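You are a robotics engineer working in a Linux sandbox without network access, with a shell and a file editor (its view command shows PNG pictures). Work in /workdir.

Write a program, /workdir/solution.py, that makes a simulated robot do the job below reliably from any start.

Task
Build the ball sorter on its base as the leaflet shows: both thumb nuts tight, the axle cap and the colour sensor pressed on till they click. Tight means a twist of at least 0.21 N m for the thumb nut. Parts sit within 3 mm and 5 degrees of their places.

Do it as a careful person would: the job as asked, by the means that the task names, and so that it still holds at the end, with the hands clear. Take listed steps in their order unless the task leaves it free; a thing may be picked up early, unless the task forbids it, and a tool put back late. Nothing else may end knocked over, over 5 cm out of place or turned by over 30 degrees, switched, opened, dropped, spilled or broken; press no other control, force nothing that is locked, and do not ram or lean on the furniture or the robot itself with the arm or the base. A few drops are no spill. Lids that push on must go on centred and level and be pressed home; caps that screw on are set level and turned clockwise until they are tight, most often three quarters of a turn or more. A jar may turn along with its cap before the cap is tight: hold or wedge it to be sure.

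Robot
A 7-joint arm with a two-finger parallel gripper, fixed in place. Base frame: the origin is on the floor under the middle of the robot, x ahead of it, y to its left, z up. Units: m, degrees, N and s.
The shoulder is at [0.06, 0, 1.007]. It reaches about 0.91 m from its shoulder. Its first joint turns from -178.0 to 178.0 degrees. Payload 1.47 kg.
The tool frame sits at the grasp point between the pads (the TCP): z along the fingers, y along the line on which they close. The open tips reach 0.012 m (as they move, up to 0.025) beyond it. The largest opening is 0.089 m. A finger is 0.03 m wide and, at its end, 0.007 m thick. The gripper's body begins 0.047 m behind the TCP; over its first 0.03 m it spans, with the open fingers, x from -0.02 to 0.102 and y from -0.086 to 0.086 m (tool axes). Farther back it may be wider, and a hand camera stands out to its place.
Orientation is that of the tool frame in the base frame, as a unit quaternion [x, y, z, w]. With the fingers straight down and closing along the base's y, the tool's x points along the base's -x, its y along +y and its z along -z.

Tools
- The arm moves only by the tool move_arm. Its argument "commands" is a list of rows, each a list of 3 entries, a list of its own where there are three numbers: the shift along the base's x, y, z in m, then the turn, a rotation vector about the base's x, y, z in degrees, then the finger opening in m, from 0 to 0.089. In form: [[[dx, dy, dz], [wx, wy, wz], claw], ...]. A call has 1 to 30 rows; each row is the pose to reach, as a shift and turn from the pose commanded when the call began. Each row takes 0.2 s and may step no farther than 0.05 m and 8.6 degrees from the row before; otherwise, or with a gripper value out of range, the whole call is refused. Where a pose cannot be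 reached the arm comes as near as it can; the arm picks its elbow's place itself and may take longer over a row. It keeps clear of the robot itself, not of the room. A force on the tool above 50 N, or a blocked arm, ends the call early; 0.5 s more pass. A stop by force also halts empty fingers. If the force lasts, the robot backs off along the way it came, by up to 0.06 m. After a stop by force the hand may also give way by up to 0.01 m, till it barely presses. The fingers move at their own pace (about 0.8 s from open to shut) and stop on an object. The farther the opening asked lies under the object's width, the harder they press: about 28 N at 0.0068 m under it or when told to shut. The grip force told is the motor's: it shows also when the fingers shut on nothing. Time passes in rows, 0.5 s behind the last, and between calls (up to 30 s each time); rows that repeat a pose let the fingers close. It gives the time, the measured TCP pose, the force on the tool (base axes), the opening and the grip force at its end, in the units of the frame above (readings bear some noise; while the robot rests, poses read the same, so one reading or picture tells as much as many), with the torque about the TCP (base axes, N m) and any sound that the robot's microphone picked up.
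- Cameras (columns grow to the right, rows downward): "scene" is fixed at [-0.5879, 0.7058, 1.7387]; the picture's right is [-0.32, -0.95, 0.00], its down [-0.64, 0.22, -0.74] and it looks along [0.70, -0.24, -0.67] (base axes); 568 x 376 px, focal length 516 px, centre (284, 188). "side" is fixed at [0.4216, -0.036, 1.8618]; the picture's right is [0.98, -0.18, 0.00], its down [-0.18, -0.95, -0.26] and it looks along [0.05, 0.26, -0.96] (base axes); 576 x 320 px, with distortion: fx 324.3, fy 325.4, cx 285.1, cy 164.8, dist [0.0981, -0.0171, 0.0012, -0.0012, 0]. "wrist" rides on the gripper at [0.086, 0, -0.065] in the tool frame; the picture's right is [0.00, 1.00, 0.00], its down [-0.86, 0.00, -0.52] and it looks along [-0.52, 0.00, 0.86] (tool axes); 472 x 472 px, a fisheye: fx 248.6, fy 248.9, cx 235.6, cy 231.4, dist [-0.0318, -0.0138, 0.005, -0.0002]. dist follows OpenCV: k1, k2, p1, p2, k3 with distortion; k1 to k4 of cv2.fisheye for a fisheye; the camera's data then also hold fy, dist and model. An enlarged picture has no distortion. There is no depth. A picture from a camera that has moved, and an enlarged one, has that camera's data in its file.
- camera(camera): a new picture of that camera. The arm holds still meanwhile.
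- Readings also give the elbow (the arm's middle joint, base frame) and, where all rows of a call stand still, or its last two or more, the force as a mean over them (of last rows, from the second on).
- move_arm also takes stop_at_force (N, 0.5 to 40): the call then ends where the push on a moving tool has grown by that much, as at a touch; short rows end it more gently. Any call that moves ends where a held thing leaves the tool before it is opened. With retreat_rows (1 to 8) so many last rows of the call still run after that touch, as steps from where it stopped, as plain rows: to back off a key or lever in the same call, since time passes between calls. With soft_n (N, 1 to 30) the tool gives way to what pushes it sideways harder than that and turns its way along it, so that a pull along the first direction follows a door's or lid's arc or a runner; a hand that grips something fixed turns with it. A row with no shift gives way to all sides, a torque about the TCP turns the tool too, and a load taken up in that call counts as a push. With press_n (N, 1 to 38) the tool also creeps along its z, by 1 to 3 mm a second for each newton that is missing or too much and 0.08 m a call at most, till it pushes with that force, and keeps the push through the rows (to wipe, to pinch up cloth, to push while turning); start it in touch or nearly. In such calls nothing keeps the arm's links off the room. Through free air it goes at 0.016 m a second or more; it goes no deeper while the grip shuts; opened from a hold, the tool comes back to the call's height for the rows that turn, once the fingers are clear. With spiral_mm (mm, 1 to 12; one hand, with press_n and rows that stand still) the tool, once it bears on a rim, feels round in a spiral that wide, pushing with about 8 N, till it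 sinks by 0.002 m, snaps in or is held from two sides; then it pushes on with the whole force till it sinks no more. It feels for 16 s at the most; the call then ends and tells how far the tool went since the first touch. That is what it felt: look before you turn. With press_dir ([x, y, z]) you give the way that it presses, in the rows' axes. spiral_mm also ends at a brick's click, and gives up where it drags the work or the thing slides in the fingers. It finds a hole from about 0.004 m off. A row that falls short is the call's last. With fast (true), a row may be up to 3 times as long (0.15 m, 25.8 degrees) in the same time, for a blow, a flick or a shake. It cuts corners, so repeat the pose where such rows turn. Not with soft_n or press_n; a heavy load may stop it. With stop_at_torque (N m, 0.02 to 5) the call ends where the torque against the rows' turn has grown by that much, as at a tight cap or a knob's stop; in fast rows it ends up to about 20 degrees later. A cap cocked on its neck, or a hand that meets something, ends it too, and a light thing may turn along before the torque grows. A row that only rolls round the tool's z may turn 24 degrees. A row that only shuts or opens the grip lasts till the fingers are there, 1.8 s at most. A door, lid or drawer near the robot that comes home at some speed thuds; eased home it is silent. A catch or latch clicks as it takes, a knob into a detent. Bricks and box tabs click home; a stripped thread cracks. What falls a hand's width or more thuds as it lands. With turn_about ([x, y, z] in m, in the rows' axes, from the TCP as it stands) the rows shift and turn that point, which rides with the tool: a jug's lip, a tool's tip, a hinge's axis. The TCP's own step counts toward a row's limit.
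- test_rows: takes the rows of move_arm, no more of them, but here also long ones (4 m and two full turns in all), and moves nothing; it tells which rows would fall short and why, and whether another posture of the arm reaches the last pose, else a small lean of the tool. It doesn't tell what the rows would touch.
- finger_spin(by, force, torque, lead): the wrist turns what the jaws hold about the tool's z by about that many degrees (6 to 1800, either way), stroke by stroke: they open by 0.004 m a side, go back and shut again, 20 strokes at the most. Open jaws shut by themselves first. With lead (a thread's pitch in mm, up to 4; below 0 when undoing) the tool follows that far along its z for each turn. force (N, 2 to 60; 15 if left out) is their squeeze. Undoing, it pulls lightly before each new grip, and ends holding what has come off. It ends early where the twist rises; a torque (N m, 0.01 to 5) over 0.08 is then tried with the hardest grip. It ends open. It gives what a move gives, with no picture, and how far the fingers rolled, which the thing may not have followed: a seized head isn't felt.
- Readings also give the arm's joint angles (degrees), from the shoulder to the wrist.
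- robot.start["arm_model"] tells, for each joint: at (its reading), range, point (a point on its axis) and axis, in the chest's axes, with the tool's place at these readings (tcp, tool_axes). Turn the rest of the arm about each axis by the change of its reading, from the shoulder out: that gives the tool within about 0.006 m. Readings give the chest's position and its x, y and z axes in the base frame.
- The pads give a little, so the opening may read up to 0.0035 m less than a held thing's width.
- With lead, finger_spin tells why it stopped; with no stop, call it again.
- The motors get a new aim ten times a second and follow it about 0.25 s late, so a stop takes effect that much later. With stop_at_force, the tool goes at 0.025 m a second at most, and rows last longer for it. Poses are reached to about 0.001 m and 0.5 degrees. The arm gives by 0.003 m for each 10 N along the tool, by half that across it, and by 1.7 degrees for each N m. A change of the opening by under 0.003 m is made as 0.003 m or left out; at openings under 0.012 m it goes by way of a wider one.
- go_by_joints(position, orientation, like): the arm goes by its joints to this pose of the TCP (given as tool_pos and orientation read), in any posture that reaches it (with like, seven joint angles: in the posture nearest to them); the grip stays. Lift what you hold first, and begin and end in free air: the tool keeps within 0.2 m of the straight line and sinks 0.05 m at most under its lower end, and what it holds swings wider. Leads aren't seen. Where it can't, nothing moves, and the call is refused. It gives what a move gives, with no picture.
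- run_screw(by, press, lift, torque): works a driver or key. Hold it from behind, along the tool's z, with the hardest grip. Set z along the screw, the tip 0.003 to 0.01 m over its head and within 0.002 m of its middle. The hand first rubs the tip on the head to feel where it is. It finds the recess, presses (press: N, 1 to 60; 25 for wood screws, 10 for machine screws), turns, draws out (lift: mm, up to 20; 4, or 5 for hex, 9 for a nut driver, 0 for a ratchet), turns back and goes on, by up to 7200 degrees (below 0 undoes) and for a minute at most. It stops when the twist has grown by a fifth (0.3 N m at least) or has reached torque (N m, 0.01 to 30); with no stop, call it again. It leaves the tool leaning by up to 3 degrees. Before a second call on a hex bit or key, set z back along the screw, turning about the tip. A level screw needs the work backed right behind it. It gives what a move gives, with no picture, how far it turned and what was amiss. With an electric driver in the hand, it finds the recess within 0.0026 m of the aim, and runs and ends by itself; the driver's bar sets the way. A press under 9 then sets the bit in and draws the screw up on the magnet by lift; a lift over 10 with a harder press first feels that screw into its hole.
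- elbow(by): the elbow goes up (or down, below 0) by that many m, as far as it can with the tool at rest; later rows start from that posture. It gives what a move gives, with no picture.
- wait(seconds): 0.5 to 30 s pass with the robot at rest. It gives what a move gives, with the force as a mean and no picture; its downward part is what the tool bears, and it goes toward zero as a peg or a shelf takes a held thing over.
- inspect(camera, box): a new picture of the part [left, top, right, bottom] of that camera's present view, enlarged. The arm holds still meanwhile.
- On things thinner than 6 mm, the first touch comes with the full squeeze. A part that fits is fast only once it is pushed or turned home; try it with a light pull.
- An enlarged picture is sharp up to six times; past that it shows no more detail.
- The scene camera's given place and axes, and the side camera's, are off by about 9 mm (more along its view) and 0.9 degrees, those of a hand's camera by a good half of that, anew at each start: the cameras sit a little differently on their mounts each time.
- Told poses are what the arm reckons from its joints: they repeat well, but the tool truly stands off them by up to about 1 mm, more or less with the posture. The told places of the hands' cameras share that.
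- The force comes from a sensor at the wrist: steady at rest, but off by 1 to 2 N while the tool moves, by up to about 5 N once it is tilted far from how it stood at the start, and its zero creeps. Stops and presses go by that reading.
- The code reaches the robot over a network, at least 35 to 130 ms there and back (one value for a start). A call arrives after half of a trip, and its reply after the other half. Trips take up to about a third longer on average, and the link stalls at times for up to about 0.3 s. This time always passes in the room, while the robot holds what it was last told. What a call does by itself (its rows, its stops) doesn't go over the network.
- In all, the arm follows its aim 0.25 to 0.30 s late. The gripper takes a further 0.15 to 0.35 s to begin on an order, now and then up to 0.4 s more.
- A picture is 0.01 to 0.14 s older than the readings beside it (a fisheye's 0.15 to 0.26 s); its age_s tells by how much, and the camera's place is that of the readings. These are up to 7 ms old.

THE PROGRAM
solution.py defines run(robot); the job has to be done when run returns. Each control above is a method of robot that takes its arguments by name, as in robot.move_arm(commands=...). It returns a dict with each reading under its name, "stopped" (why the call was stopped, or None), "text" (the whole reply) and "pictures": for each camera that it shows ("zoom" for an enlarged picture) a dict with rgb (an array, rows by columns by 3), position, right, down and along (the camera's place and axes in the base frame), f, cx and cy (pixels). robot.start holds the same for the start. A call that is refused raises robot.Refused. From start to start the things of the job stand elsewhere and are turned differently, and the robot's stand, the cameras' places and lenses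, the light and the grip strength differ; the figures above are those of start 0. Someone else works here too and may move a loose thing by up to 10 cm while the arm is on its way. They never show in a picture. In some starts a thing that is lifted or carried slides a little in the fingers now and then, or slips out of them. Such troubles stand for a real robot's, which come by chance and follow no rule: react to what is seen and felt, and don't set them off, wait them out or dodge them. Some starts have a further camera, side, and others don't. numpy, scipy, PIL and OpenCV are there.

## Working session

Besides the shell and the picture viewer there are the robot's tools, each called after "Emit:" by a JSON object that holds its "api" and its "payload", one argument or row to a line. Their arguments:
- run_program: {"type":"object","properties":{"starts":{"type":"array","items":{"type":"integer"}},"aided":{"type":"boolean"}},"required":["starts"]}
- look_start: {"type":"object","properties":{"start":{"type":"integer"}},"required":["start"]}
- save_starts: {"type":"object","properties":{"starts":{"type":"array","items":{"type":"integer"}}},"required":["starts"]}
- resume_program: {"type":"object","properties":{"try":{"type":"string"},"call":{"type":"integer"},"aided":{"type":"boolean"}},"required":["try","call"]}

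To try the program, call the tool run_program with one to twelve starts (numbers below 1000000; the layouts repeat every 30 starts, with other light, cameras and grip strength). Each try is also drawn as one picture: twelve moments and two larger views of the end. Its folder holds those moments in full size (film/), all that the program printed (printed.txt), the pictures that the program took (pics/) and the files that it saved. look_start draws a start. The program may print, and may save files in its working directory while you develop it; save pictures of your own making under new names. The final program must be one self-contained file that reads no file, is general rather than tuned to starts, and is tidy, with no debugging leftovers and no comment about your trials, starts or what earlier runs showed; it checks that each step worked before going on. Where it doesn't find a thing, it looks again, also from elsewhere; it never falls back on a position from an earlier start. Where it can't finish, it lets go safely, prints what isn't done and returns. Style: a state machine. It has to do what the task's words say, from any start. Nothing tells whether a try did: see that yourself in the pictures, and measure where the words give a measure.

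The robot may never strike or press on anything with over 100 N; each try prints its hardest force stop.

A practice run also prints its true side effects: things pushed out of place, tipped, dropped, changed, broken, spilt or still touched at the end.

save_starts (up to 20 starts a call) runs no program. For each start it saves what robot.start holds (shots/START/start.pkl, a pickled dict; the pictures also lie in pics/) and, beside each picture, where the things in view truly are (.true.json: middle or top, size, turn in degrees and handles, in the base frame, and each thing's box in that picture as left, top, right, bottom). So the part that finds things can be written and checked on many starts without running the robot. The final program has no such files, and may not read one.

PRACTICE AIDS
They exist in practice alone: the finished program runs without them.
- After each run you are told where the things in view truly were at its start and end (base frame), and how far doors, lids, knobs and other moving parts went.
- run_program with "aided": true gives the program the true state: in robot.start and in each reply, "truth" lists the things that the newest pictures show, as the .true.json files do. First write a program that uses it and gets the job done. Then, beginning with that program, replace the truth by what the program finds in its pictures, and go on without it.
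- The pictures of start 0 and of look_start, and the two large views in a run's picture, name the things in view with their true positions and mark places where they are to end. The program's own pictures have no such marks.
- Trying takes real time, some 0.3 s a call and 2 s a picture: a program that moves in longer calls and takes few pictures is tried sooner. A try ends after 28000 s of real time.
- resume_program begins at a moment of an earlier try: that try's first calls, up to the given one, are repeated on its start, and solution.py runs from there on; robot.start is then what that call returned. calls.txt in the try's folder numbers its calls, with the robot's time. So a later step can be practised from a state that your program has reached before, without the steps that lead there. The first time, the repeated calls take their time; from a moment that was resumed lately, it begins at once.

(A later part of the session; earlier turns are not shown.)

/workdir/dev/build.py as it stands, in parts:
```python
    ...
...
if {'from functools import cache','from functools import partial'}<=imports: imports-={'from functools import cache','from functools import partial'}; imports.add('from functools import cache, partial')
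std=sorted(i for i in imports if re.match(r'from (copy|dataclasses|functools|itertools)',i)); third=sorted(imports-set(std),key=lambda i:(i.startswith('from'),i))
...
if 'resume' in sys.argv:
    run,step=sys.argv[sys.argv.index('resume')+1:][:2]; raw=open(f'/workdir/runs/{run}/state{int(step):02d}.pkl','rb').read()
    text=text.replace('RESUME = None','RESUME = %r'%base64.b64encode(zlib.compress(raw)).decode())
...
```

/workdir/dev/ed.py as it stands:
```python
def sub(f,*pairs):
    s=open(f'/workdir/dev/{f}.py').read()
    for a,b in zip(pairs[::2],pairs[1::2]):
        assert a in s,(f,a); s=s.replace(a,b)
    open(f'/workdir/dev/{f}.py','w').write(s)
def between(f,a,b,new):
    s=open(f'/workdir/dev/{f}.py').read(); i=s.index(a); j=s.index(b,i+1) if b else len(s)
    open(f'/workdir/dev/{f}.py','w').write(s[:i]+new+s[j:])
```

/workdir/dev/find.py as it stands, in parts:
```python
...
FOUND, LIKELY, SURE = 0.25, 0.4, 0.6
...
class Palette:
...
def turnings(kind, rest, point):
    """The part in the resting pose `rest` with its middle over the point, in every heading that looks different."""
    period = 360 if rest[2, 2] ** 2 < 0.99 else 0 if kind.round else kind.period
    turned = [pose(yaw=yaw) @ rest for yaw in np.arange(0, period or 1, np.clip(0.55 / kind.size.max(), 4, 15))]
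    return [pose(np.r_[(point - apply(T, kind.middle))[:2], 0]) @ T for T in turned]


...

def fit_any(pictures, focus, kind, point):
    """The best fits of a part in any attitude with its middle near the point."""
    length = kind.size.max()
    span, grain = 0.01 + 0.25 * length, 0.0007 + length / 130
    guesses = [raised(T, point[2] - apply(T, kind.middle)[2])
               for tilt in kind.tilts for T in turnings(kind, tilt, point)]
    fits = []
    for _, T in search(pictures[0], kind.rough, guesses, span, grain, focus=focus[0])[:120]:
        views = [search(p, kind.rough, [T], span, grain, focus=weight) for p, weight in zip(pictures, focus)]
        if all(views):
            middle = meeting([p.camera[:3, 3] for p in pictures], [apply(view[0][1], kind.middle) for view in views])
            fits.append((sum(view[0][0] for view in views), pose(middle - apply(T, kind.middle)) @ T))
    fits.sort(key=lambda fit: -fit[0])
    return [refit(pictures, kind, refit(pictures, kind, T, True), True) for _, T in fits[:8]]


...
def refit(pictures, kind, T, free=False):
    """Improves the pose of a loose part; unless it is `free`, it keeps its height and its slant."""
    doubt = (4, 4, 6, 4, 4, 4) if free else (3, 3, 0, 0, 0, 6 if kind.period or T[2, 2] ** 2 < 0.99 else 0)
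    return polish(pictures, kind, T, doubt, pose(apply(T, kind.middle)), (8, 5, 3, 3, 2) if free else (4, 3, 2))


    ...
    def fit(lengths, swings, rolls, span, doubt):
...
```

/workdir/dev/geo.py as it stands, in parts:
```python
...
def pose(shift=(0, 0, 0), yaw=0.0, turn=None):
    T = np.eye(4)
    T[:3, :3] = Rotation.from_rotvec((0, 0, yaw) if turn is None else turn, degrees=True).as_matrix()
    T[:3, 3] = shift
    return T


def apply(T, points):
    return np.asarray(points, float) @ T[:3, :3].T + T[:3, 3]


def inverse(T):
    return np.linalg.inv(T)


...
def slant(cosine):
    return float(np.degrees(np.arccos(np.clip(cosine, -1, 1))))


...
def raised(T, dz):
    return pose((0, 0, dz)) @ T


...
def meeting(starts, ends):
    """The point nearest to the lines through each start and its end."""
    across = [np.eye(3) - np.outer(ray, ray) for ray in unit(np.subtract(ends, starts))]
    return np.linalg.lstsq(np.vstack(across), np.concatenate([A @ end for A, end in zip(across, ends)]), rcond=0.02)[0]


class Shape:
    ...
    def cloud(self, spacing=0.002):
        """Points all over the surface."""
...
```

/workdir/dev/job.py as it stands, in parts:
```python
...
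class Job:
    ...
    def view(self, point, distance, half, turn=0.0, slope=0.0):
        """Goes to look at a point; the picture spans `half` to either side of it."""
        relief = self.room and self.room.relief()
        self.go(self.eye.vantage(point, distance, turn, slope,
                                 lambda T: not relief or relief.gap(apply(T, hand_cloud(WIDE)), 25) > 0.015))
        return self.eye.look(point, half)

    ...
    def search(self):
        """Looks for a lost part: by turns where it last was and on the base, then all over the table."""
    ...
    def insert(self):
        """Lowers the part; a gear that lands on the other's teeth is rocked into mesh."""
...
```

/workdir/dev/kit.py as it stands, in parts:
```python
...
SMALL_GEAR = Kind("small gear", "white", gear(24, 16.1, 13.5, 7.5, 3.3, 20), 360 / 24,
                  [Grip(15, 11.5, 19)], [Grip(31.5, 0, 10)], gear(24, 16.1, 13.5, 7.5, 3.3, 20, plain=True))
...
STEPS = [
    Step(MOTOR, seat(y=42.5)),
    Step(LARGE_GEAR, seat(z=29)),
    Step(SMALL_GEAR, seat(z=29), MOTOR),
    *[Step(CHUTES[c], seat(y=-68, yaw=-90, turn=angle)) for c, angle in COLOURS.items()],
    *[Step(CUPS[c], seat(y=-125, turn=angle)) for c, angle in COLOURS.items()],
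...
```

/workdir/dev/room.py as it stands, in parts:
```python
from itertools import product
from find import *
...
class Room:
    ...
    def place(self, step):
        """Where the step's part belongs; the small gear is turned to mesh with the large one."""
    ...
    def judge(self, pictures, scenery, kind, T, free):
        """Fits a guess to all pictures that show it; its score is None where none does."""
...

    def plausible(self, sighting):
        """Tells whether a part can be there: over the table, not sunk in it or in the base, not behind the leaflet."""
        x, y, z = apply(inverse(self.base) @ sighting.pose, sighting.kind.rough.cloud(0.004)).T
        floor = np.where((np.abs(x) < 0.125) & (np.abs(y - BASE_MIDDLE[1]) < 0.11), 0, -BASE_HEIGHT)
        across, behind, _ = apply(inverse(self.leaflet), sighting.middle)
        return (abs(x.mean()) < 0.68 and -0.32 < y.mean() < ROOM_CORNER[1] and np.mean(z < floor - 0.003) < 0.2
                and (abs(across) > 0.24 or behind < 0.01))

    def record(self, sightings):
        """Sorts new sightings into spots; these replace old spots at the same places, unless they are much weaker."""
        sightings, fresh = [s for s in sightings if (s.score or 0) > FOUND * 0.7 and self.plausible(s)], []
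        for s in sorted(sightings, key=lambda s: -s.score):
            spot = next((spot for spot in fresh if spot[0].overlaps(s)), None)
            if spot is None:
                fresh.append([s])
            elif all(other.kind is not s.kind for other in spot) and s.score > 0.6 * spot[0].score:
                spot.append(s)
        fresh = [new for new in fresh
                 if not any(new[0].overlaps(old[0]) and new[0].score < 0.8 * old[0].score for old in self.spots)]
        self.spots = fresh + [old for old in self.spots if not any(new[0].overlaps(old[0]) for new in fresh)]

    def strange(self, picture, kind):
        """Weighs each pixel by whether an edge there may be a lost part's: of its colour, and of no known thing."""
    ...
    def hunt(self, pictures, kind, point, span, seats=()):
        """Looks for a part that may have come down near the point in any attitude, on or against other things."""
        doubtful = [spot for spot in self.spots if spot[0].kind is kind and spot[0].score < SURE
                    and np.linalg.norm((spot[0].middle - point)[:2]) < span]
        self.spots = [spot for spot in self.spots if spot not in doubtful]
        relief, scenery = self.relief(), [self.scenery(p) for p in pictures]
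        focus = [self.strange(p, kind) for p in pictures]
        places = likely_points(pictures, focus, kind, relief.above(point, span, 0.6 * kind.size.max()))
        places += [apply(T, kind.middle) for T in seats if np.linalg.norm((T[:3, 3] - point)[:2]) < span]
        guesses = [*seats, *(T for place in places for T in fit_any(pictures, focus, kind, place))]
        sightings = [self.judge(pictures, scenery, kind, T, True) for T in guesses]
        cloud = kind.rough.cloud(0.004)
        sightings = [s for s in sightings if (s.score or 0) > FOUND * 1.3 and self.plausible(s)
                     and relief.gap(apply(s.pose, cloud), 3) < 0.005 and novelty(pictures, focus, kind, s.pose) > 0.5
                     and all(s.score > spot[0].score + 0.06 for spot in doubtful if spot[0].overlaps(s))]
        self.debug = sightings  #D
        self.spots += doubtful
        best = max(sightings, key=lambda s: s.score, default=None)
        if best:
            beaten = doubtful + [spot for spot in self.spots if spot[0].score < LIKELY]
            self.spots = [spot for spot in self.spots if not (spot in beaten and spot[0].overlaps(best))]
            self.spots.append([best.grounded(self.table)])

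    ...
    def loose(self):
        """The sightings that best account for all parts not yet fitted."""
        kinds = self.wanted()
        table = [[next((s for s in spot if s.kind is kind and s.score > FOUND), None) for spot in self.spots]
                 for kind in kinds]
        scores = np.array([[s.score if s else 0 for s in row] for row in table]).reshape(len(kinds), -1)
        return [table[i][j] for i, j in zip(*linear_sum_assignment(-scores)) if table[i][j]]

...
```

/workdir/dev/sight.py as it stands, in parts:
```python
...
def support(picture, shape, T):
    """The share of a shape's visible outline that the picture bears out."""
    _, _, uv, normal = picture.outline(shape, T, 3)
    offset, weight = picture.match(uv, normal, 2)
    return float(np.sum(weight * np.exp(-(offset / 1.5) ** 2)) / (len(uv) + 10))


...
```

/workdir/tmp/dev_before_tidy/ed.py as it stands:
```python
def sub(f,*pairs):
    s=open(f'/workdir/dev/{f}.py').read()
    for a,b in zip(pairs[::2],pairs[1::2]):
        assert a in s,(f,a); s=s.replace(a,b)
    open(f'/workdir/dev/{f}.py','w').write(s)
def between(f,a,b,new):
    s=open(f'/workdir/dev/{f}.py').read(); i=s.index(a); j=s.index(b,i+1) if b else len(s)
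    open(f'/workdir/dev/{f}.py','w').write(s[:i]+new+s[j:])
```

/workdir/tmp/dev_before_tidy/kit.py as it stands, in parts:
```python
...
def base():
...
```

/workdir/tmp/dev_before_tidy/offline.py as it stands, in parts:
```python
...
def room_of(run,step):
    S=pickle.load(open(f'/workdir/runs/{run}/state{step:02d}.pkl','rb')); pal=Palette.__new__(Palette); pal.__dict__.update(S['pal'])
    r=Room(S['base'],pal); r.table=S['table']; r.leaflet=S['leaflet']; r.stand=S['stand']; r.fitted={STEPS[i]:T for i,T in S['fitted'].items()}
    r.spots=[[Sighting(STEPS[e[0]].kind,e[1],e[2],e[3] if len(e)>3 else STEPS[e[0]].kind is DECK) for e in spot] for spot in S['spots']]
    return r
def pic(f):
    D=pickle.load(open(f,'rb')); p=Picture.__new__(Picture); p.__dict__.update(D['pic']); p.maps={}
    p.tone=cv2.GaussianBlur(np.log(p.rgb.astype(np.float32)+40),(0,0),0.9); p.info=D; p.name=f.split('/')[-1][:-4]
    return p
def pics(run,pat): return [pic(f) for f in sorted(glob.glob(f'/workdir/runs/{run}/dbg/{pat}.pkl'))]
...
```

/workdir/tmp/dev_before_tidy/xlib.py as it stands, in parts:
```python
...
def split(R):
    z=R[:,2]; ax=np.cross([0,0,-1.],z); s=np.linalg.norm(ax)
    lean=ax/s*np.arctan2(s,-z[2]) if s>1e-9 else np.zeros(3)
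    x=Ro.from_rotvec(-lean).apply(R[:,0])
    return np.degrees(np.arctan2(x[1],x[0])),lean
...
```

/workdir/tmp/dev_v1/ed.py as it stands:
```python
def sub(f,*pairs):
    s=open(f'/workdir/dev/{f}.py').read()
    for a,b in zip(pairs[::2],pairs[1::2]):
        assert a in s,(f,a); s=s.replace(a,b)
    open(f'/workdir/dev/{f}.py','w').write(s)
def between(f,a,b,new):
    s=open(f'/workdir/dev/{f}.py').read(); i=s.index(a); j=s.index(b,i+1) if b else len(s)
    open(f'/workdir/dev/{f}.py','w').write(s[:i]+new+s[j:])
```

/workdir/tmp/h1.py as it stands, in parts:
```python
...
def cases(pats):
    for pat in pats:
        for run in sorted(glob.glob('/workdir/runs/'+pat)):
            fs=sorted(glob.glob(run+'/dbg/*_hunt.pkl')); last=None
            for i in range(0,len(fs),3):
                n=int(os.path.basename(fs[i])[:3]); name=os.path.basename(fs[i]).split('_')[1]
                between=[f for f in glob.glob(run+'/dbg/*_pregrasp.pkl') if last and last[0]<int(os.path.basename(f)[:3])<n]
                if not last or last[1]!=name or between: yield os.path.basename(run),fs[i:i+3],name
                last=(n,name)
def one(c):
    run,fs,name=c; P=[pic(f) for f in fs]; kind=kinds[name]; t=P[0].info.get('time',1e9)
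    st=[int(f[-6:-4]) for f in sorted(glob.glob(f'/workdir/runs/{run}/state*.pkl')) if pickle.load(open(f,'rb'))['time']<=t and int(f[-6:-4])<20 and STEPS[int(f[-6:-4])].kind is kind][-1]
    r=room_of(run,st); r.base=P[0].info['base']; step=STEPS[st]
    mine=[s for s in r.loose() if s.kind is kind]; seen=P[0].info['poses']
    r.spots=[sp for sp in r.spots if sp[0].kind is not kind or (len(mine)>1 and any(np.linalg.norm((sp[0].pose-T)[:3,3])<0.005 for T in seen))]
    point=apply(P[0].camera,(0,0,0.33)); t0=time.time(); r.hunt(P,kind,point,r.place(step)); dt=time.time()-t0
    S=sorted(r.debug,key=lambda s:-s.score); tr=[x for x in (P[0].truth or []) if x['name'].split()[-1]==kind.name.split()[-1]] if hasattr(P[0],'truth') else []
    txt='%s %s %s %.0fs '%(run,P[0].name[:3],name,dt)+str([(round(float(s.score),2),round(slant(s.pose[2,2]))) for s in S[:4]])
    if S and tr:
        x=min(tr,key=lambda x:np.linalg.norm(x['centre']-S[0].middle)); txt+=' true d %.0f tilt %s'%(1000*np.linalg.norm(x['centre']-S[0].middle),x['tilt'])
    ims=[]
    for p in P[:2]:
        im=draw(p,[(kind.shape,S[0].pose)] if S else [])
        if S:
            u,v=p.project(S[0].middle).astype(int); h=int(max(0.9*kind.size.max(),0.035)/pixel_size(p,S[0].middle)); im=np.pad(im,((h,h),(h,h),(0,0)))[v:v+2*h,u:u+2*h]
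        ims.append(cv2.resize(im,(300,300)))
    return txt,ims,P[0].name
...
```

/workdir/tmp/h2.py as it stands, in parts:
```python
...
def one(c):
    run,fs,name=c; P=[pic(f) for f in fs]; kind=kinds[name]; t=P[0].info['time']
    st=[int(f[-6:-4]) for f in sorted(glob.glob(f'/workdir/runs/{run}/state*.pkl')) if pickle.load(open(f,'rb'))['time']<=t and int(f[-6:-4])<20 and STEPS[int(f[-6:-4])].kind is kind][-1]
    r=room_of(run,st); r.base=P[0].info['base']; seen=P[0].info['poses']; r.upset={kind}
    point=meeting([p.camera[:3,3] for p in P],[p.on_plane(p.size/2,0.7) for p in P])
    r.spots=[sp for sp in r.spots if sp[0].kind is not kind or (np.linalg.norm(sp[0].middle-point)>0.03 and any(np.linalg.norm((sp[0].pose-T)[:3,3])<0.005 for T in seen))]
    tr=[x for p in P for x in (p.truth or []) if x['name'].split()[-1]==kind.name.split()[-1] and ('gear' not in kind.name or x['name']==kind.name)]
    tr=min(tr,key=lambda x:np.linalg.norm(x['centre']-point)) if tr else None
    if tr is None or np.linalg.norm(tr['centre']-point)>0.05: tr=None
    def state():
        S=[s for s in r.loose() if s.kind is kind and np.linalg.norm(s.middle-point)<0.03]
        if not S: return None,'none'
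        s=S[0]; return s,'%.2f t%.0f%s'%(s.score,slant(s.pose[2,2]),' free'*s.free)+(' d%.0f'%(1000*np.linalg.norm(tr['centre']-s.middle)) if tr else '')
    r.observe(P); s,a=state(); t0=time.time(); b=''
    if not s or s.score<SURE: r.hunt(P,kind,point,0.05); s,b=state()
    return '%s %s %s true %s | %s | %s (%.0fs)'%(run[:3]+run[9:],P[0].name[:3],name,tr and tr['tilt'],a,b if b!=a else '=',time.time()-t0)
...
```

```bash
cd /workdir && sed -n 100,150p dev/kit.py; sed -n 30,60p tmp/h1.py; cat > tmp/h4.py <<'E'
import sys; sys.path.insert(0,'/workdir/dev')
from offline import *
run='043_start79'
ims=[]
for pat in ('01[789]*hunt','03[234]*hunt'):
    r=room_of(run,2); P=pics(run,pat); kind=SMALL_GEAR; r.base=P[0].info['base']
    r.spots=[sp for sp in r.spots if sp[0].kind is not kind]
    relief, scenery = r.relief(), [r.scenery(p) for p in P]
    focus=[r.strange(p,kind) for p in P]
    point=apply(r.base,(-0.059,-0.087,0.003))
    length = kind.size.max()
    span, grain = 0.01 + 0.25 * length, 0.0007 + length / 130
    for shape in (kind.rough,kind.shape):
        guesses = [raised(T, point[2] - apply(T, kind.middle)[2]) for tilt in kind.tilts for T in turnings(kind, tilt, point)]
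        fits=[]
        for _, T in search(P[0], shape, guesses, span, grain, focus=focus[0])[:120]:
            views = [search(p, shape, [T], span, grain, focus=weight) for p, weight in zip(P, focus)]
            middle = meeting([p.camera[:3, 3] for p in P], [apply(view[0][1], kind.middle) for view in views])
            fits.append((sum(view[0][0] for view in views), pose(middle - apply(T, kind.middle)) @ T))
        fits.sort(key=lambda f:-f[0])
        print(len(guesses),[(round(float(s),2),round(slant(T[2,2])),round(1000*(apply(T,kind.middle)[2]-r.base[2,3]))) for s,T in fits[:40]])
        for s,T in [f for f in fits if f[1][2,2]>0.5][:4]:
            U=refit(P,kind,refit(P,kind,T,True),True); j=r.judge(P,scenery,kind,U,True)
            print('   ',round(float(s),2),apply(inverse(r.base),j.middle).round(3),round(slant(j.pose[2,2])),j.score and round(j.score,2),[round(support(p,kind.shape,j.pose),2) for p in P])
E
OMP_NUM_THREADS=1 python3 tmp/h4.py
```

```text
@dataclass(eq=False)
class Kind:
    """A sort of part. Its frame sits at the foot of its bore or socket; it looks alike every `period` degrees.

    The `spare` grips serve only to move it about on the table. `rough` is a gear's shape without the teeth.
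    A part that never `inverts` is too big to land on its head, or is the same either way up.
    `rests` are the poses in which it can lie on a table, upright first; `tilts` are all attitudes in coarse steps.
    """
    name: str
    colour: str
    shape: Shape
    period: float
    grips: list
    spare: list = ()
    rough: Shape = None
    inverts: bool = True

    def __post_init__(self):
        self.toothed, self.round = self.rough is not None, self.period < 90
        self.rough, self.all_grips = self.rough or self.shape, [*self.grips, *self.spare]
        low, high = self.shape.points.min(0), self.shape.points.max(0)
        self.middle, self.size = (low + high) / 2, high - low
        self.footings = self.rough.footings()
        self.rests = self.attitudes(sorted(self.footings, key=lambda down: down[2]), 8)
        all_round = [(pose(yaw=yaw) @ pose(turn=(0, tilt, 0)))[:3, 2]
                     for tilt in range(0, 181, 10) for yaw in range(0, 360, 10)]
        self.tilts = self.attitudes([-rest[2, :3] for rest in self.rests] + all_round,
                                    11 if self.round or self.size.max() > 0.1 else 19)

    def attitudes(self, downs, apart):
        """Poses on a level floor with those directions pointing down, at least `apart` degrees from one another."""
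        found = []
        for down in downs:
            side = 0 if self.round or down[2] ** 2 > 0.999 else (heading(down) + 1) % self.period - 1
            T = pose(turn=(0, slant(-down[2]), 0)) @ pose(yaw=-side)
            heights = apply(T, self.shape.points)[:, 2]
            likely = np.ptp(heights) < 0.085 and (T[2, 2] > -0.01 or self.inverts)
            if likely and all(slant(T[2, :3] @ other[2, :3]) > apart for other in found):
                found.append(raised(T, -heights.min()))
        return found


ROUND = 0
BASE_HEIGHT, BASE_MIDDLE = 0.012, (0, -0.04, 0)
BASE = base_plate()
LEAFLET = block(420, 297, -3, 0).at(y=148.5).moved(pose((0, 0, 0.002), turn=(60, 0, 0)))
COLOURS = {"red": -50, "green": 0, "blue": 50}

MOTOR = Kind("motor", "mixed", motor(), 90, [Grip(32, 10.5, 27, 0), Grip(32, 10.5, 27, 90)])
LARGE_GEAR = Kind("large gear", "white", gear(44, 28.5, 26, 8, 4.3, 42), 360 / 44,
                  [Grip(16, 21, 41)], [Grip(56.5, 0, 10)], gear(44, 28.5, 26, 8, 4.3, 42, plain=True))
            u,v=p.project(S[0].middle).astype(int); h=int(max(0.9*kind.size.max(),0.035)/pixel_size(p,S[0].middle)); im=np.pad(im,((h,h),(h,h),(0,0)))[v:v+2*h,u:u+2*h]
        ims.append(cv2.resize(im,(300,300)))
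    return txt,ims,P[0].name
if __name__=='__main__':
    C=list(cases(sys.argv[1].split(',')))
    if len(sys.argv)>2: C=[c for i,c in enumerate(C) if str(i) in sys.argv[2].split(',')]
    with Pool(min(len(C),os.cpu_count())) as pool: R=pool.map(one,C)
    for i,r in enumerate(R): print(i,r[0])
    show([im for r in R for im in r[1]],6,0.65,[r[2] for r in R for _ in r[1]])
194 [(1.27, 180, -8), (1.24, 160, -3), (1.24, 160, -2), (1.23, 160, -4), (1.22, 160, -4), (1.22, 160, -4), (1.22, 160, -5), (1.21, 140, -1), (1.2, 160, -3), (1.2, 160, -6), (1.2, 160, -8), (1.19, 160, -5), (1.19, 160, -6), (1.19, 160, -4), (1.19, 160, -2), (1.19, 160, -5), (1.18, 140, -2), (1.18, 160, -4), (1.18, 160, -4), (1.18, 140, -1), (1.17, 160, -7), (1.17, 140, -2), (1.16, 140, -4), (1.16, 160, -3), (1.16, 140, 3), (1.15, 160, -2), (1.15, 0, 11), (1.15, 160, -2), (1.14, 160, -6), (1.14, 140, -3), (1.14, 160, -5), (1.13, 160, -4), (1.13, 160, -1), (1.13, 140, -1), (1.12, 140, 1), (1.12, 140, -2), (1.11, 140, -4), (1.1, 140, -2), (1.1, 140, -4), (1.09, 140, 0)]
    1.15 [-0.066 -0.087  0.013] 10 0.4 [0.43, 0.37, 0.38]
    1.08 [-0.068 -0.087  0.014] 22 0.45 [0.48, 0.44, 0.45]
    1.07 [-0.068 -0.087  0.013] 21 0.45 [0.47, 0.43, 0.46]
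    1.06 [-0.068 -0.087  0.014] 22 0.44 [0.44, 0.42, 0.43]
194 [(0.92, 160, 2), (0.91, 160, 3), (0.89, 90, 7), (0.88, 160, 4), (0.86, 90, 1), (0.85, 160, 3), (0.85, 160, 4), (0.85, 30, 12), (0.85, 30, 11), (0.85, 180, 1), (0.84, 90, 4), (0.84, 30, 12), (0.84, 0, 15), (0.83, 110, -2), (0.83, 160, 1), (0.81, 90, 0), (0.81, 70, 8), (0.81, 30, 12), (0.81, 110, 6), (0.81, 110, 6), (0.8, 160, 2), (0.8, 90, 7), (0.8, 30, 12), (0.79, 160, 3), (0.79, 70, 11), (0.79, 160, 4), (0.78, 90, 8), (0.78, 110, 7), (0.78, 90, 10), (0.78, 160, 4), (0.78, 110, -2), (0.78, 70, 1), (0.78, 160, 5), (0.78, 70, -8), (0.78, 160, 4), (0.77, 90, 1), (0.77, 140, 23), (0.77, 129, -6), (0.77, 70, -3), (0.77, 110, 4)]
    0.85 [-0.067 -0.088  0.01 ] 27 0.36 [0.37, 0.36, 0.32]
    0.85 [-0.068 -0.087  0.014] 22 0.44 [0.43, 0.4, 0.43]
    0.84 [-0.068 -0.087  0.014] 22 0.45 [0.5, 0.43, 0.46]
    0.84 [-0.066 -0.087  0.013] 9 0.4 [0.43, 0.36, 0.38]
194 [(1.33, 180, -8), (1.3, 160, -4), (1.27, 160, -3), (1.27, 160, -3), (1.25, 160, -7), (1.24, 160, -7), (1.24, 160, -5), (1.24, 160, -6), (1.24, 160, -2), (1.23, 160, -4), (1.23, 160, -4), (1.23, 160, -5), (1.23, 160, -5), (1.23, 160, -4), (1.22, 160, -6), (1.22, 160, -7), (1.22, 160, -5), (1.22, 160, -5), (1.21, 160, -4), (1.21, 160, -4), (1.21, 160, -4), (1.19, 140, -3), (1.18, 160, -4), (1.18, 160, -3), (1.18, 140, -6), (1.18, 160, -8), (1.18, 140, 1), (1.17, 160, -6), (1.17, 140, 0), (1.16, 140, -2), (1.16, 0, 9), (1.16, 140, -2), (1.15, 140, -1), (1.15, 140, -6), (1.14, 140, -5), (1.14, 140, -4), (1.13, 140, 0), (1.13, 140, 2), (1.13, 140, -2), (1.12, 140, -4)]
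    1.16 [-0.066 -0.087  0.012] 8 0.37 [0.43, 0.35, 0.43]
    1.1 [-0.066 -0.087  0.007] 27 0.37 [0.35, 0.44, 0.34]
    1.09 [-0.068 -0.088  0.008] 34 0.36 [0.42, 0.35, 0.35]
    1.09 [-0.067 -0.088  0.01 ] 34 0.36 [0.39, 0.35, 0.36]
194 [(0.91, 160, 5), (0.89, 160, 4), (0.88, 160, 3), (0.86, 160, 4), (0.86, 0, 16), (0.85, 30, 12), (0.85, 90, 1), (0.84, 30, 12), (0.84, 90, -6), (0.84, 90, 1), (0.84, 90, 1), (0.84, 160, 3), (0.83, 180, 5), (0.83, 110, -1), (0.82, 30, 14), (0.82, 129, -9), (0.82, 160, 25), (0.82, 160, 5), (0.82, 140, -8), (0.81, 160, 7), (0.81, 110, 0), (0.81, 30, 11), (0.8, 110, -6), (0.8, 110, 1), (0.8, 90, -4), (0.79, 30, 11), (0.79, 90, 4), (0.79, 110, -5), (0.79, 90, -2), (0.79, 70, -6), (0.78, 90, 0), (0.78, 110, 2), (0.78, 160, 5), (0.78, 70, 2), (0.78, 70, 5), (0.78, 160, 3), (0.77, 70, 7), (0.77, 160, 3), (0.77, 30, 11), (0.77, 129, -5)]
    0.86 [-0.066 -0.087  0.013] 7 0.37 [0.42, 0.34, 0.41]
    0.85 [-0.067 -0.087  0.009] 28 0.32 [0.42, 0.32, 0.39]
    0.84 [-0.068 -0.088  0.009] 33 0.37 [0.42, 0.33, 0.38]
    0.82 [-0.068 -0.088  0.009] 33 0.38 [0.43, 0.35, 0.38]
```

```bash
cd /workdir && nproc && cat > tmp/e54.py <<'E'
import sys; sys.path.insert(0,'/workdir/dev')
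from ed import *
sub('find','''def fit_any(pictures, focus, kind, point):
    """The best fits of a part in any attitude with its middle near the point."""''','''def fit_any(pictures, focus, kind, point, possible):
    """The best fits of a part in any attitude with its middle near the point, most of them from `possible` poses."""''',
'''    fits.sort(key=lambda fit: -fit[0])
    return [refit(pictures, kind, refit(pictures, kind, T, True), True) for _, T in fits[:8]]''',
'''    fits = [T for _, T in sorted(fits, key=lambda fit: -fit[0])]
    fits = fits[:5] + [T for T in fits[5:] if possible(T)][:7]
    return [refit(pictures, kind, refit(pictures, kind, T, True), True) for T in fits]''')
sub('room','''    def plausible(self, sighting):''','''    def plausible(self, kind, T):''',
'''apply(inverse(self.base) @ sighting.pose, sighting.kind.rough.cloud(0.004)).T''','''apply(inverse(self.base) @ T, kind.rough.cloud(0.004)).T''',
'''apply(inverse(self.leaflet), sighting.middle)''','''apply(inverse(self.leaflet) @ T, kind.middle)''',
'''        sightings, fresh = [s for s in sightings if (s.score or 0) > FOUND * 0.7 and self.plausible(s)], []''',
'''        sightings, fresh = [s for s in sightings if (s.score or 0) > FOUND * 0.7 and self.plausible(s.kind, s.pose)], []''',
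'''        guesses = [*seats, *(T for place in places for T in fit_any(pictures, focus, kind, place))]''',
'''        possible = partial(self.plausible, kind)
        guesses = [*seats, *(T for place in places for T in fit_any(pictures, focus, kind, place, possible))]''',
'''> FOUND * 1.3 and self.plausible(s)''','''> FOUND * 1.3 and possible(s.pose)''',
'''from itertools import product''','''from functools import partial
from itertools import product''')
sub('job','''from functools import partial
''','')
E
cp -r dev tmp/dev_042; python3 tmp/e54.py; grep -n "plausible" dev/*.py; cat dev/build.py; cat dev/head.txt
cat > tmp/h5.py <<'E'
import sys; sys.path.insert(0,sys.argv[1])
import glob,pickle,time,os
exec(open('/workdir/dev/offline.py').read().replace("sys.path.insert(0,'/workdir/dev')",""))
from multiprocessing import Pool
kinds={s.kind.name.replace(' ',''):s.kind for s in STEPS}
def cases(pats):
    for pat in pats:
        for run in sorted(glob.glob('/workdir/runs/'+pat)):
            fs=sorted(glob.glob(run+'/dbg/*_hunt.pkl')); last=None
            for i in range(0,len(fs),3):
                n=int(os.path.basename(fs[i])[:3]); name=os.path.basename(fs[i]).split('_')[1]
                between=[f for f in glob.glob(run+'/dbg/*_pregrasp.pkl') if last and last[0]<int(os.path.basename(f)[:3])<n]
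                if not last or last[1]!=name or between: yield os.path.basename(run),fs[i:i+3],name
                last=(n,name)
def one(c):
  try:
    run,fs,name=c; P=[pic(f) for f in fs]; kind=kinds[name]; t=P[0].info.get('time',1e9)
    st=[int(f[-6:-4]) for f in sorted(glob.glob(f'/workdir/runs/{run}/state*.pkl')) if pickle.load(open(f,'rb'))['time']<=t and int(f[-6:-4])<20 and STEPS[int(f[-6:-4])].kind is kind][-1]
    r=room_of(run,st); r.base=P[0].info['base']; step=STEPS[st]
    mine=[s for s in r.loose() if s.kind is kind]; seen=P[0].info['poses']
    r.spots=[sp for sp in r.spots if sp[0].kind is not kind or (len(mine)>1 and any(np.linalg.norm((sp[0].pose-T)[:3,3])<0.005 for T in seen))]
    point=apply(P[0].camera,(0,0,0.33)); t0=time.time(); r.hunt(P,kind,point,0.13,[r.place(step)]); dt=time.time()-t0
    S=sorted(r.debug,key=lambda s:-s.score); tr=[x for x in (P[0].truth or []) if x['name'].split()[-1]==kind.name.split()[-1]] if hasattr(P[0],'truth') else []
    txt='%s %s %s %.0fs '%(run[:3]+run[9:],P[0].name[:3],name,dt)+str([(round(float(s.score),2),round(slant(s.pose[2,2])),(apply(inverse(r.base),s.middle)*1000).round().astype(int).tolist()) for s in S[:1]])
    if S and tr:
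        x=min(tr,key=lambda x:np.linalg.norm(x['centre']-S[0].middle)); txt+=' true d %.0f tilt %s'%(1000*np.linalg.norm(x['centre']-S[0].middle),x['tilt'])
    return txt
  except Exception as e: return '%s %r'%(c[0],e)
if __name__=='__main__':
    C=list(cases(sys.argv[2].split(',')))
    with Pool(min(len(C),os.cpu_count())) as pool: R=pool.map(one,C,1)
    for r in R: print(r)
E
ls runs | tr '\n' ' '; for r in runs/*; do n=$(ls $r/dbg/*_hunt.pkl 2>/dev/null | wc -l); [ $n -gt 0 ] && echo -n "$(basename $r):$n "; done
```

```text
2
dev/room.py:165:    def plausible(self, kind, T):
dev/room.py:175:        sightings, fresh = [s for s in sightings if (s.score or 0) > FOUND * 0.7 and self.plausible(s.kind, s.pose)], []
dev/room.py:206:        possible = partial(self.plausible, kind)
"""build.py [final] [resume RUN STEP]"""
import sys,re,base64,zlib,pickle
final='final' in sys.argv
mods=['geo','kit','arm','sight','find','room','plan','job']+([] if final else ['dbg'])
out=[]; imports=set()
for m in mods:
    s=open(f'/workdir/dev/{m}.py').read()
    if final: s=''.join(l for l in s.splitlines(True) if not l.rstrip().endswith('#D'))
    s=re.sub(r'^from (geo|kit|arm|sight|room|job|plan|find) import \*\n','',s,flags=re.M)
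    if m!='dbg':
        imports|=set(re.findall(r'^(?:from \S+ )?import [^#\n]*$',s,flags=re.M)); s=re.sub(r'^(?:from \S+ )?import [^#\n]*\n','',s,flags=re.M)
    title=dict(geo='Poses, shapes and pictures',kit='The kit and the steps of the leaflet',arm='The arm',sight='Fitting outlines to pictures',find='Recognising parts',room='What stands on the table',plan='Planning grasps and paths',job='The job',dbg='dev')[m]
    s=s.strip('\n'); out.append(('# ---- %s '%title).ljust(120,'-')+('\n\n\n' if s.startswith(('def ','class ','@')) else '\n\n')+s)
if {'from functools import cache','from functools import partial'}<=imports: imports-={'from functools import cache','from functools import partial'}; imports.add('from functools import cache, partial')
std=sorted(i for i in imports if re.match(r'from (copy|dataclasses|functools|itertools)',i)); third=sorted(imports-set(std),key=lambda i:(i.startswith('from'),i))
text=open('/workdir/dev/head.txt').read()+'\n'.join(std)+'\n\n'+'\n'.join(third)+'\n\n\n'+'\n\n\n'.join(out)+'\n'
dev=[a for a in sys.argv if a.startswith('{')]
if dev: text=text.replace('DEV = {}','DEV = '+dev[0])
if 'resume' in sys.argv:
    run,step=sys.argv[sys.argv.index('resume')+1:][:2]; raw=open(f'/workdir/runs/{run}/state{int(step):02d}.pkl','rb').read()
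    text=text.replace('RESUME = None','RESUME = %r'%base64.b64encode(zlib.compress(raw)).decode())
    t=pickle.loads(raw)['time']; print('time',t); L=open(f'/workdir/runs/{run}/calls.txt').read().split('\n')
    print([l[:60] for l in L if any(abs(float(x)-t)<0.35 for x in re.findall(r'(\d+\.\d+) s',l)[:1])])
open('/workdir/solution.py','w').write(text)
"""Builds the ball sorter on its base, part by part in the leaflet's order.

The hand camera is calibrated on the base. Parts are found by fitting models of their edges to its pictures: on the
table, between the fingers and at their places. Grasps and paths are checked against a height map of all that is
known to stand on the table. The class Job, at the end, is the state machine that ties this together.

Poses are 4 x 4 matrices in metres, angles are degrees, and the parts' drawings are given in millimetres.
"""
002_start1 004_start1 005_start1 006_start1 007_start1 008_start1 009_start1 010_start1 011_start1 012_start1 013_start18 013_start7 014_start10 014_start13 014_start17 014_start22 014_start26 014_start28 015_start13 016_start13 017_start13 017_start18 018_start18 019_start18 020_start10 020_start13 020_start2 020_start26 020_start28 020_start7 021_start18 021_start26 022_start10 022_start11 022_start13 022_start15 022_start3 022_start9 023_start15 024_start15 025_start15 026_start15 027_start15 028_start15 029_start15 030_start11 030_start13 030_start17 030_start19 030_start22 030_start24 030_start25 030_start3 031_start17 032_start12 032_start14 032_start16 032_start20 032_start21 032_start25 032_start4 032_start5 032_start6 032_start8 033_start0 033_start1 033_start10 033_start15 033_start18 033_start2 033_start23 033_start26 033_start27 033_start28 033_start7 033_start9 034_start17 034_start29 034_start30 034_start33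 034_start37 034_start40 035_start103 035_start111 035_start119 035_start124 036_start2 037_start2 038_start2 039_start2 040_start41 040_start42 040_start43 040_start44 040_start47 040_start50 040_start51 040_start57 040_start60 040_start61 040_start66 040_start69 041_start60 042_start70 042_start71 043_start72 043_start73 043_start74 043_start75 043_start76 043_start77 043_start78 043_start79 043_start80 043_start81 043_start82 043_start83 019_start18:3 020_start10:9 020_start13:3 020_start2:6 020_start28:6 020_start7:3 022_start10:3 022_start11:12 022_start13:12 022_start15:3 022_start3:3 030_start11:3 030_start17:3 030_start3:6 032_start14:9 032_start21:3 033_start1:3 033_start2:3 034_start17:6 034_start29:6 034_start33:6 034_start37:6 034_start40:3 036_start2:6 037_start2:6 038_start2:6 039_start2:6 040_start42:6 040_start50:3 040_start60:3 043_start79:12 
```

```bash
cd /workdir && export OMP_NUM_THREADS=1 && (python3 tmp/h5.py /workdir/tmp/dev_042 '02*,03*,04*' > tmp/h5_old.txt 2>&1; python3 tmp/h5.py /workdir/dev '02*,03*,04*' > tmp/h5_new.txt 2>&1); paste -d'\n' tmp/h5_old.txt tmp/h5_new.txt
```

```text
Still running in the background as job /tmp/bash_jobs.1000/10ff576eed46 (pid 11245).
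```

```bash
cat /tmp/bash_jobs.1000/10ff576eed46/stdout
```

```text
02010 103 axlecap 9s [(0.55, 178, [0, 46, 93])]
02010 103 axlecap 10s [(0.55, 178, [0, 46, 93])]
02010 120 coloursensor 16s [(0.69, 38, [26, 37, 106])]
02010 120 coloursensor 16s [(0.69, 38, [26, 37, 106])]
02010 137 hopper 14s [(0.68, 3, [-22, 33, 125])] true d 2 tilt 3
02010 137 hopper 14s [(0.68, 3, [-22, 33, 125])] true d 2 tilt 3
02013 121 axlecap 10s [(0.63, 0, [29, 68, 79])]
02013 121 axlecap 8s [(0.63, 0, [29, 68, 79])]
0202 008 motor 13s [(0.63, 13, [4, 42, 26])] true d 2 tilt 14
0202 008 motor 11s [(0.63, 13, [4, 42, 26])] true d 2 tilt 14
0202 145 hopper 15s [(0.77, 4, [-21, 31, 124])] true d 2 tilt 4
0202 145 hopper 17s [(0.77, 4, [-21, 31, 124])] true d 2 tilt 4
02028 077 pillar 6s [(0.56, 0, [-187, -227, 19])] true d 1 tilt 0
02028 077 pillar 7s [(0.56, 0, [-187, -227, 19])] true d 1 tilt 0
02028 122 axlecap 9s [(0.65, 1, [7, 70, 77])]
02028 122 axlecap 9s [(0.65, 1, [7, 70, 77])]
0207 129 hopper 14s [(0.72, 5, [-23, 32, 125])] true d 0 tilt 4
0207 129 hopper 17s [(0.72, 4, [-23, 32, 125])] true d 1 tilt 4
02210 125 hopper 16s [(0.67, 4, [-21, 32, 124])] true d 1 tilt 4
02210 125 hopper 15s [(0.67, 4, [-21, 32, 124])] true d 1 tilt 4
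02211 086 deckplate 34s [(0.54, 25, [6, 13, 87])] true d 1 tilt 25
02211 086 deckplate 40s [(0.54, 25, [6, 13, 87])] true d 1 tilt 25
02213 035 bluechute 22s [(0.69, 91, [-258, 56, 14])] true d 1 tilt 90
02213 035 bluechute 24s [(0.69, 91, [-258, 56, 14])] true d 1 tilt 90
02215 127 hopper 15s [(0.77, 4, [-22, 31, 124])] true d 1 tilt 4
02215 127 hopper 14s [(0.77, 4, [-22, 31, 124])] true d 1 tilt 4
0223 085 deckplate 37s [(0.63, 12, [1, 12, 78])] true d 2 tilt 12
0223 085 deckplate 61s [(0.63, 12, [1, 12, 78])] true d 2 tilt 12
03011 106 axlecap 8s [(0.54, 1, [258, 53, -3])]
03011 106 axlecap 7s [(0.54, 1, [258, 53, -3])]
03017 086 deckplate 36s [(0.58, 12, [0, 12, 77])] true d 3 tilt 12
03017 086 deckplate 62s [(0.58, 12, [0, 12, 77])] true d 3 tilt 12
0303 026 greenchute 23s []
0303 026 greenchute 29s []
0303 132 feedtube 26s []
0303 132 feedtube 30s []
03214 015 motor 6s []
03214 015 motor 6s []
03214 050 motor 7s [(0.78, 107, [-103, -79, 18])] true d 1 tilt 109
03214 050 motor 11s [(0.78, 107, [-103, -79, 18])] true d 1 tilt 109
03221 122 feedtube 20s []
03221 122 feedtube 20s []
0331 079 pillar 4s [(0.38, 90, [-299, -77, 0])] true d 1 tilt 90
0331 079 pillar 4s [(0.38, 90, [-299, -77, 0])] true d 1 tilt 90
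0332 099 axlecap 9s [(0.65, 0, [21, 69, 78])]
0332 099 axlecap 9s [(0.65, 0, [21, 69, 78])]
03417 029 greenchute 28s [(0.58, 64, [35, -61, 23])] true d 2 tilt 64
03417 029 greenchute 24s [(0.58, 64, [35, -61, 23])] true d 2 tilt 64
03417 060 redcup 10s [(0.72, 0, [-95, -81, 19])] true d 2 tilt 0
03417 060 redcup 11s [(0.72, 0, [-95, -81, 19])] true d 2 tilt 0
03429 083 thumbnut 15s [(0.55, 1, [-181, 40, -3])]
03429 083 thumbnut 12s [(0.55, 1, [-181, 40, -3])]
03429 100 thumbnut 13s [(0.62, 2, [113, 48, 3])]
03429 100 thumbnut 10s [(0.62, 2, [113, 48, 3])]
03433 029 greenchute 44s [(0.65, 0, [53, -96, 29])] true d 1 tilt 0
03433 029 greenchute 36s [(0.65, 0, [53, -96, 29])] true d 1 tilt 0
03433 129 coloursensor 23s [(0.67, 3, [33, 48, 108])]
03433 129 coloursensor 14s [(0.67, 3, [33, 48, 108])]
03437 005 motor 12s [(0.71, 90, [62, -138, 15])] true d 1 tilt 90
03437 005 motor 15s [(0.71, 90, [62, -138, 15])] true d 1 tilt 90
03437 181 feedtube 26s [(0.67, 2, [-33, 49, 91])] true d 1 tilt 3
03437 181 feedtube 23s [(0.67, 2, [-33, 49, 91])] true d 1 tilt 3
03440 114 pocketdisc 23s [(0.79, 27, [-39, -19, 106])] true d 1 tilt 27
03440 114 pocketdisc 45s [(0.79, 27, [-39, -19, 106])] true d 1 tilt 27
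0362 004 axlecap 7s []
0362 004 axlecap 7s []
0372 004 axlecap 7s []
0372 004 axlecap 6s []
0382 004 axlecap 6s []
0382 004 axlecap 7s []
0392 004 axlecap 5s []
0392 004 axlecap 6s []
04042 029 greenchute 18s [(0.6, 68, [-287, 41, 15])]
04042 029 greenchute 19s [(0.6, 68, [-287, 41, 15])]
04042 085 pillar 7s [(0.58, 0, [-56, 50, 31])]
04042 085 pillar 8s [(0.58, 0, [-56, 50, 31])]
04050 059 pillar 4s [(0.45, 90, [-322, -11, 0])]
04050 059 pillar 5s [(0.45, 90, [-323, -11, 0])]
04060 091 pillar 6s []
04060 091 pillar 12s []
04379 017 smallgear 7s [(0.44, 157, [-71, -89, 2])]
04379 017 smallgear 10s [(0.45, 19, [-68, -88, 13])]
```

```bash
cd /workdir && python3 - <<'E'
import sys; sys.path.insert(0,'/workdir/dev')
from ed import *
sub('room','''        sightings, fresh = [s for s in sightings if (s.score or 0) > FOUND * 0.7 and self.plausible(s.kind, s.pose)], []
''','''        sightings = [s for s in sightings if (s.score or 0) > FOUND * 0.7 and self.plausible(s.kind, s.pose)]
        fresh = []
''')
E
python3 dev/build.py final && wc solution.py && grep -n "log(self\|DEV\|pickle\|truth\|#D\|traceback\|open(\|keep(\|\.note\b *=\|stages\|debug" solution.py; awk 'length>120' solution.py | head; python3 -m pyflakes solution.py 2>&1 | head; python3 -c "import ast;ast.parse(open('solution.py').read())"; grep -n "#" solution.py; head -30 solution.py; cp solution.py tmp/sol_final_b.py
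```

```text
  2120  13163 105355 solution.py
197:        self.tone = cv2.GaussianBlur(np.log(self.rgb.astype(np.float32) + 40), (0, 0), 0.9)
python3.13: No module named pyflakes
21:# ---- Poses, shapes and pictures --------------------------------------------------------------------------------------
281:# ---- The kit and the steps of the leaflet ----------------------------------------------------------------------------
492:# ---- The arm ---------------------------------------------------------------------------------------------------------
685:# ---- Fitting outlines to pictures ------------------------------------------------------------------------------------
873:# ---- Recognising parts -----------------------------------------------------------------------------------------------
1086:# ---- What stands on the table ----------------------------------------------------------------------------------------
1339:# ---- Planning grasps and paths ---------------------------------------------------------------------------------------
1532:# ---- The job ---------------------------------------------------------------------------------------------------------
1567:    # Moving and looking
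1642:    # States: getting ready
1702:    # States: finding and taking a part
1885:    # States: fitting a part
"""Builds the ball sorter on its base, part by part in the leaflet's order.

The hand camera is calibrated on the base. Parts are found by fitting models of their edges to its pictures: on the
table, between the fingers and at their places. Grasps and paths are checked against a height map of all that is
known to stand on the table. The class Job, at the end, is the state machine that ties this together.

Poses are 4 x 4 matrices in metres, angles are degrees, and the parts' drawings are given in millimetres.
"""
from copy import copy
from dataclasses import dataclass
from functools import cache, partial
from itertools import product

import cv2
import numpy as np
from scipy.optimize import least_squares, linear_sum_assignment
from scipy.spatial import ConvexHull
from scipy.spatial.transform import Rotation


# ---- Poses, shapes and pictures --------------------------------------------------------------------------------------

MM = 0.001


def pose(shift=(0, 0, 0), yaw=0.0, turn=None):
    T = np.eye(4)
    T[:3, :3] = Rotation.from_rotvec((0, 0, yaw) if turn is None else turn, degrees=True).as_matrix()
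    T[:3, 3] = shift
    return T
```

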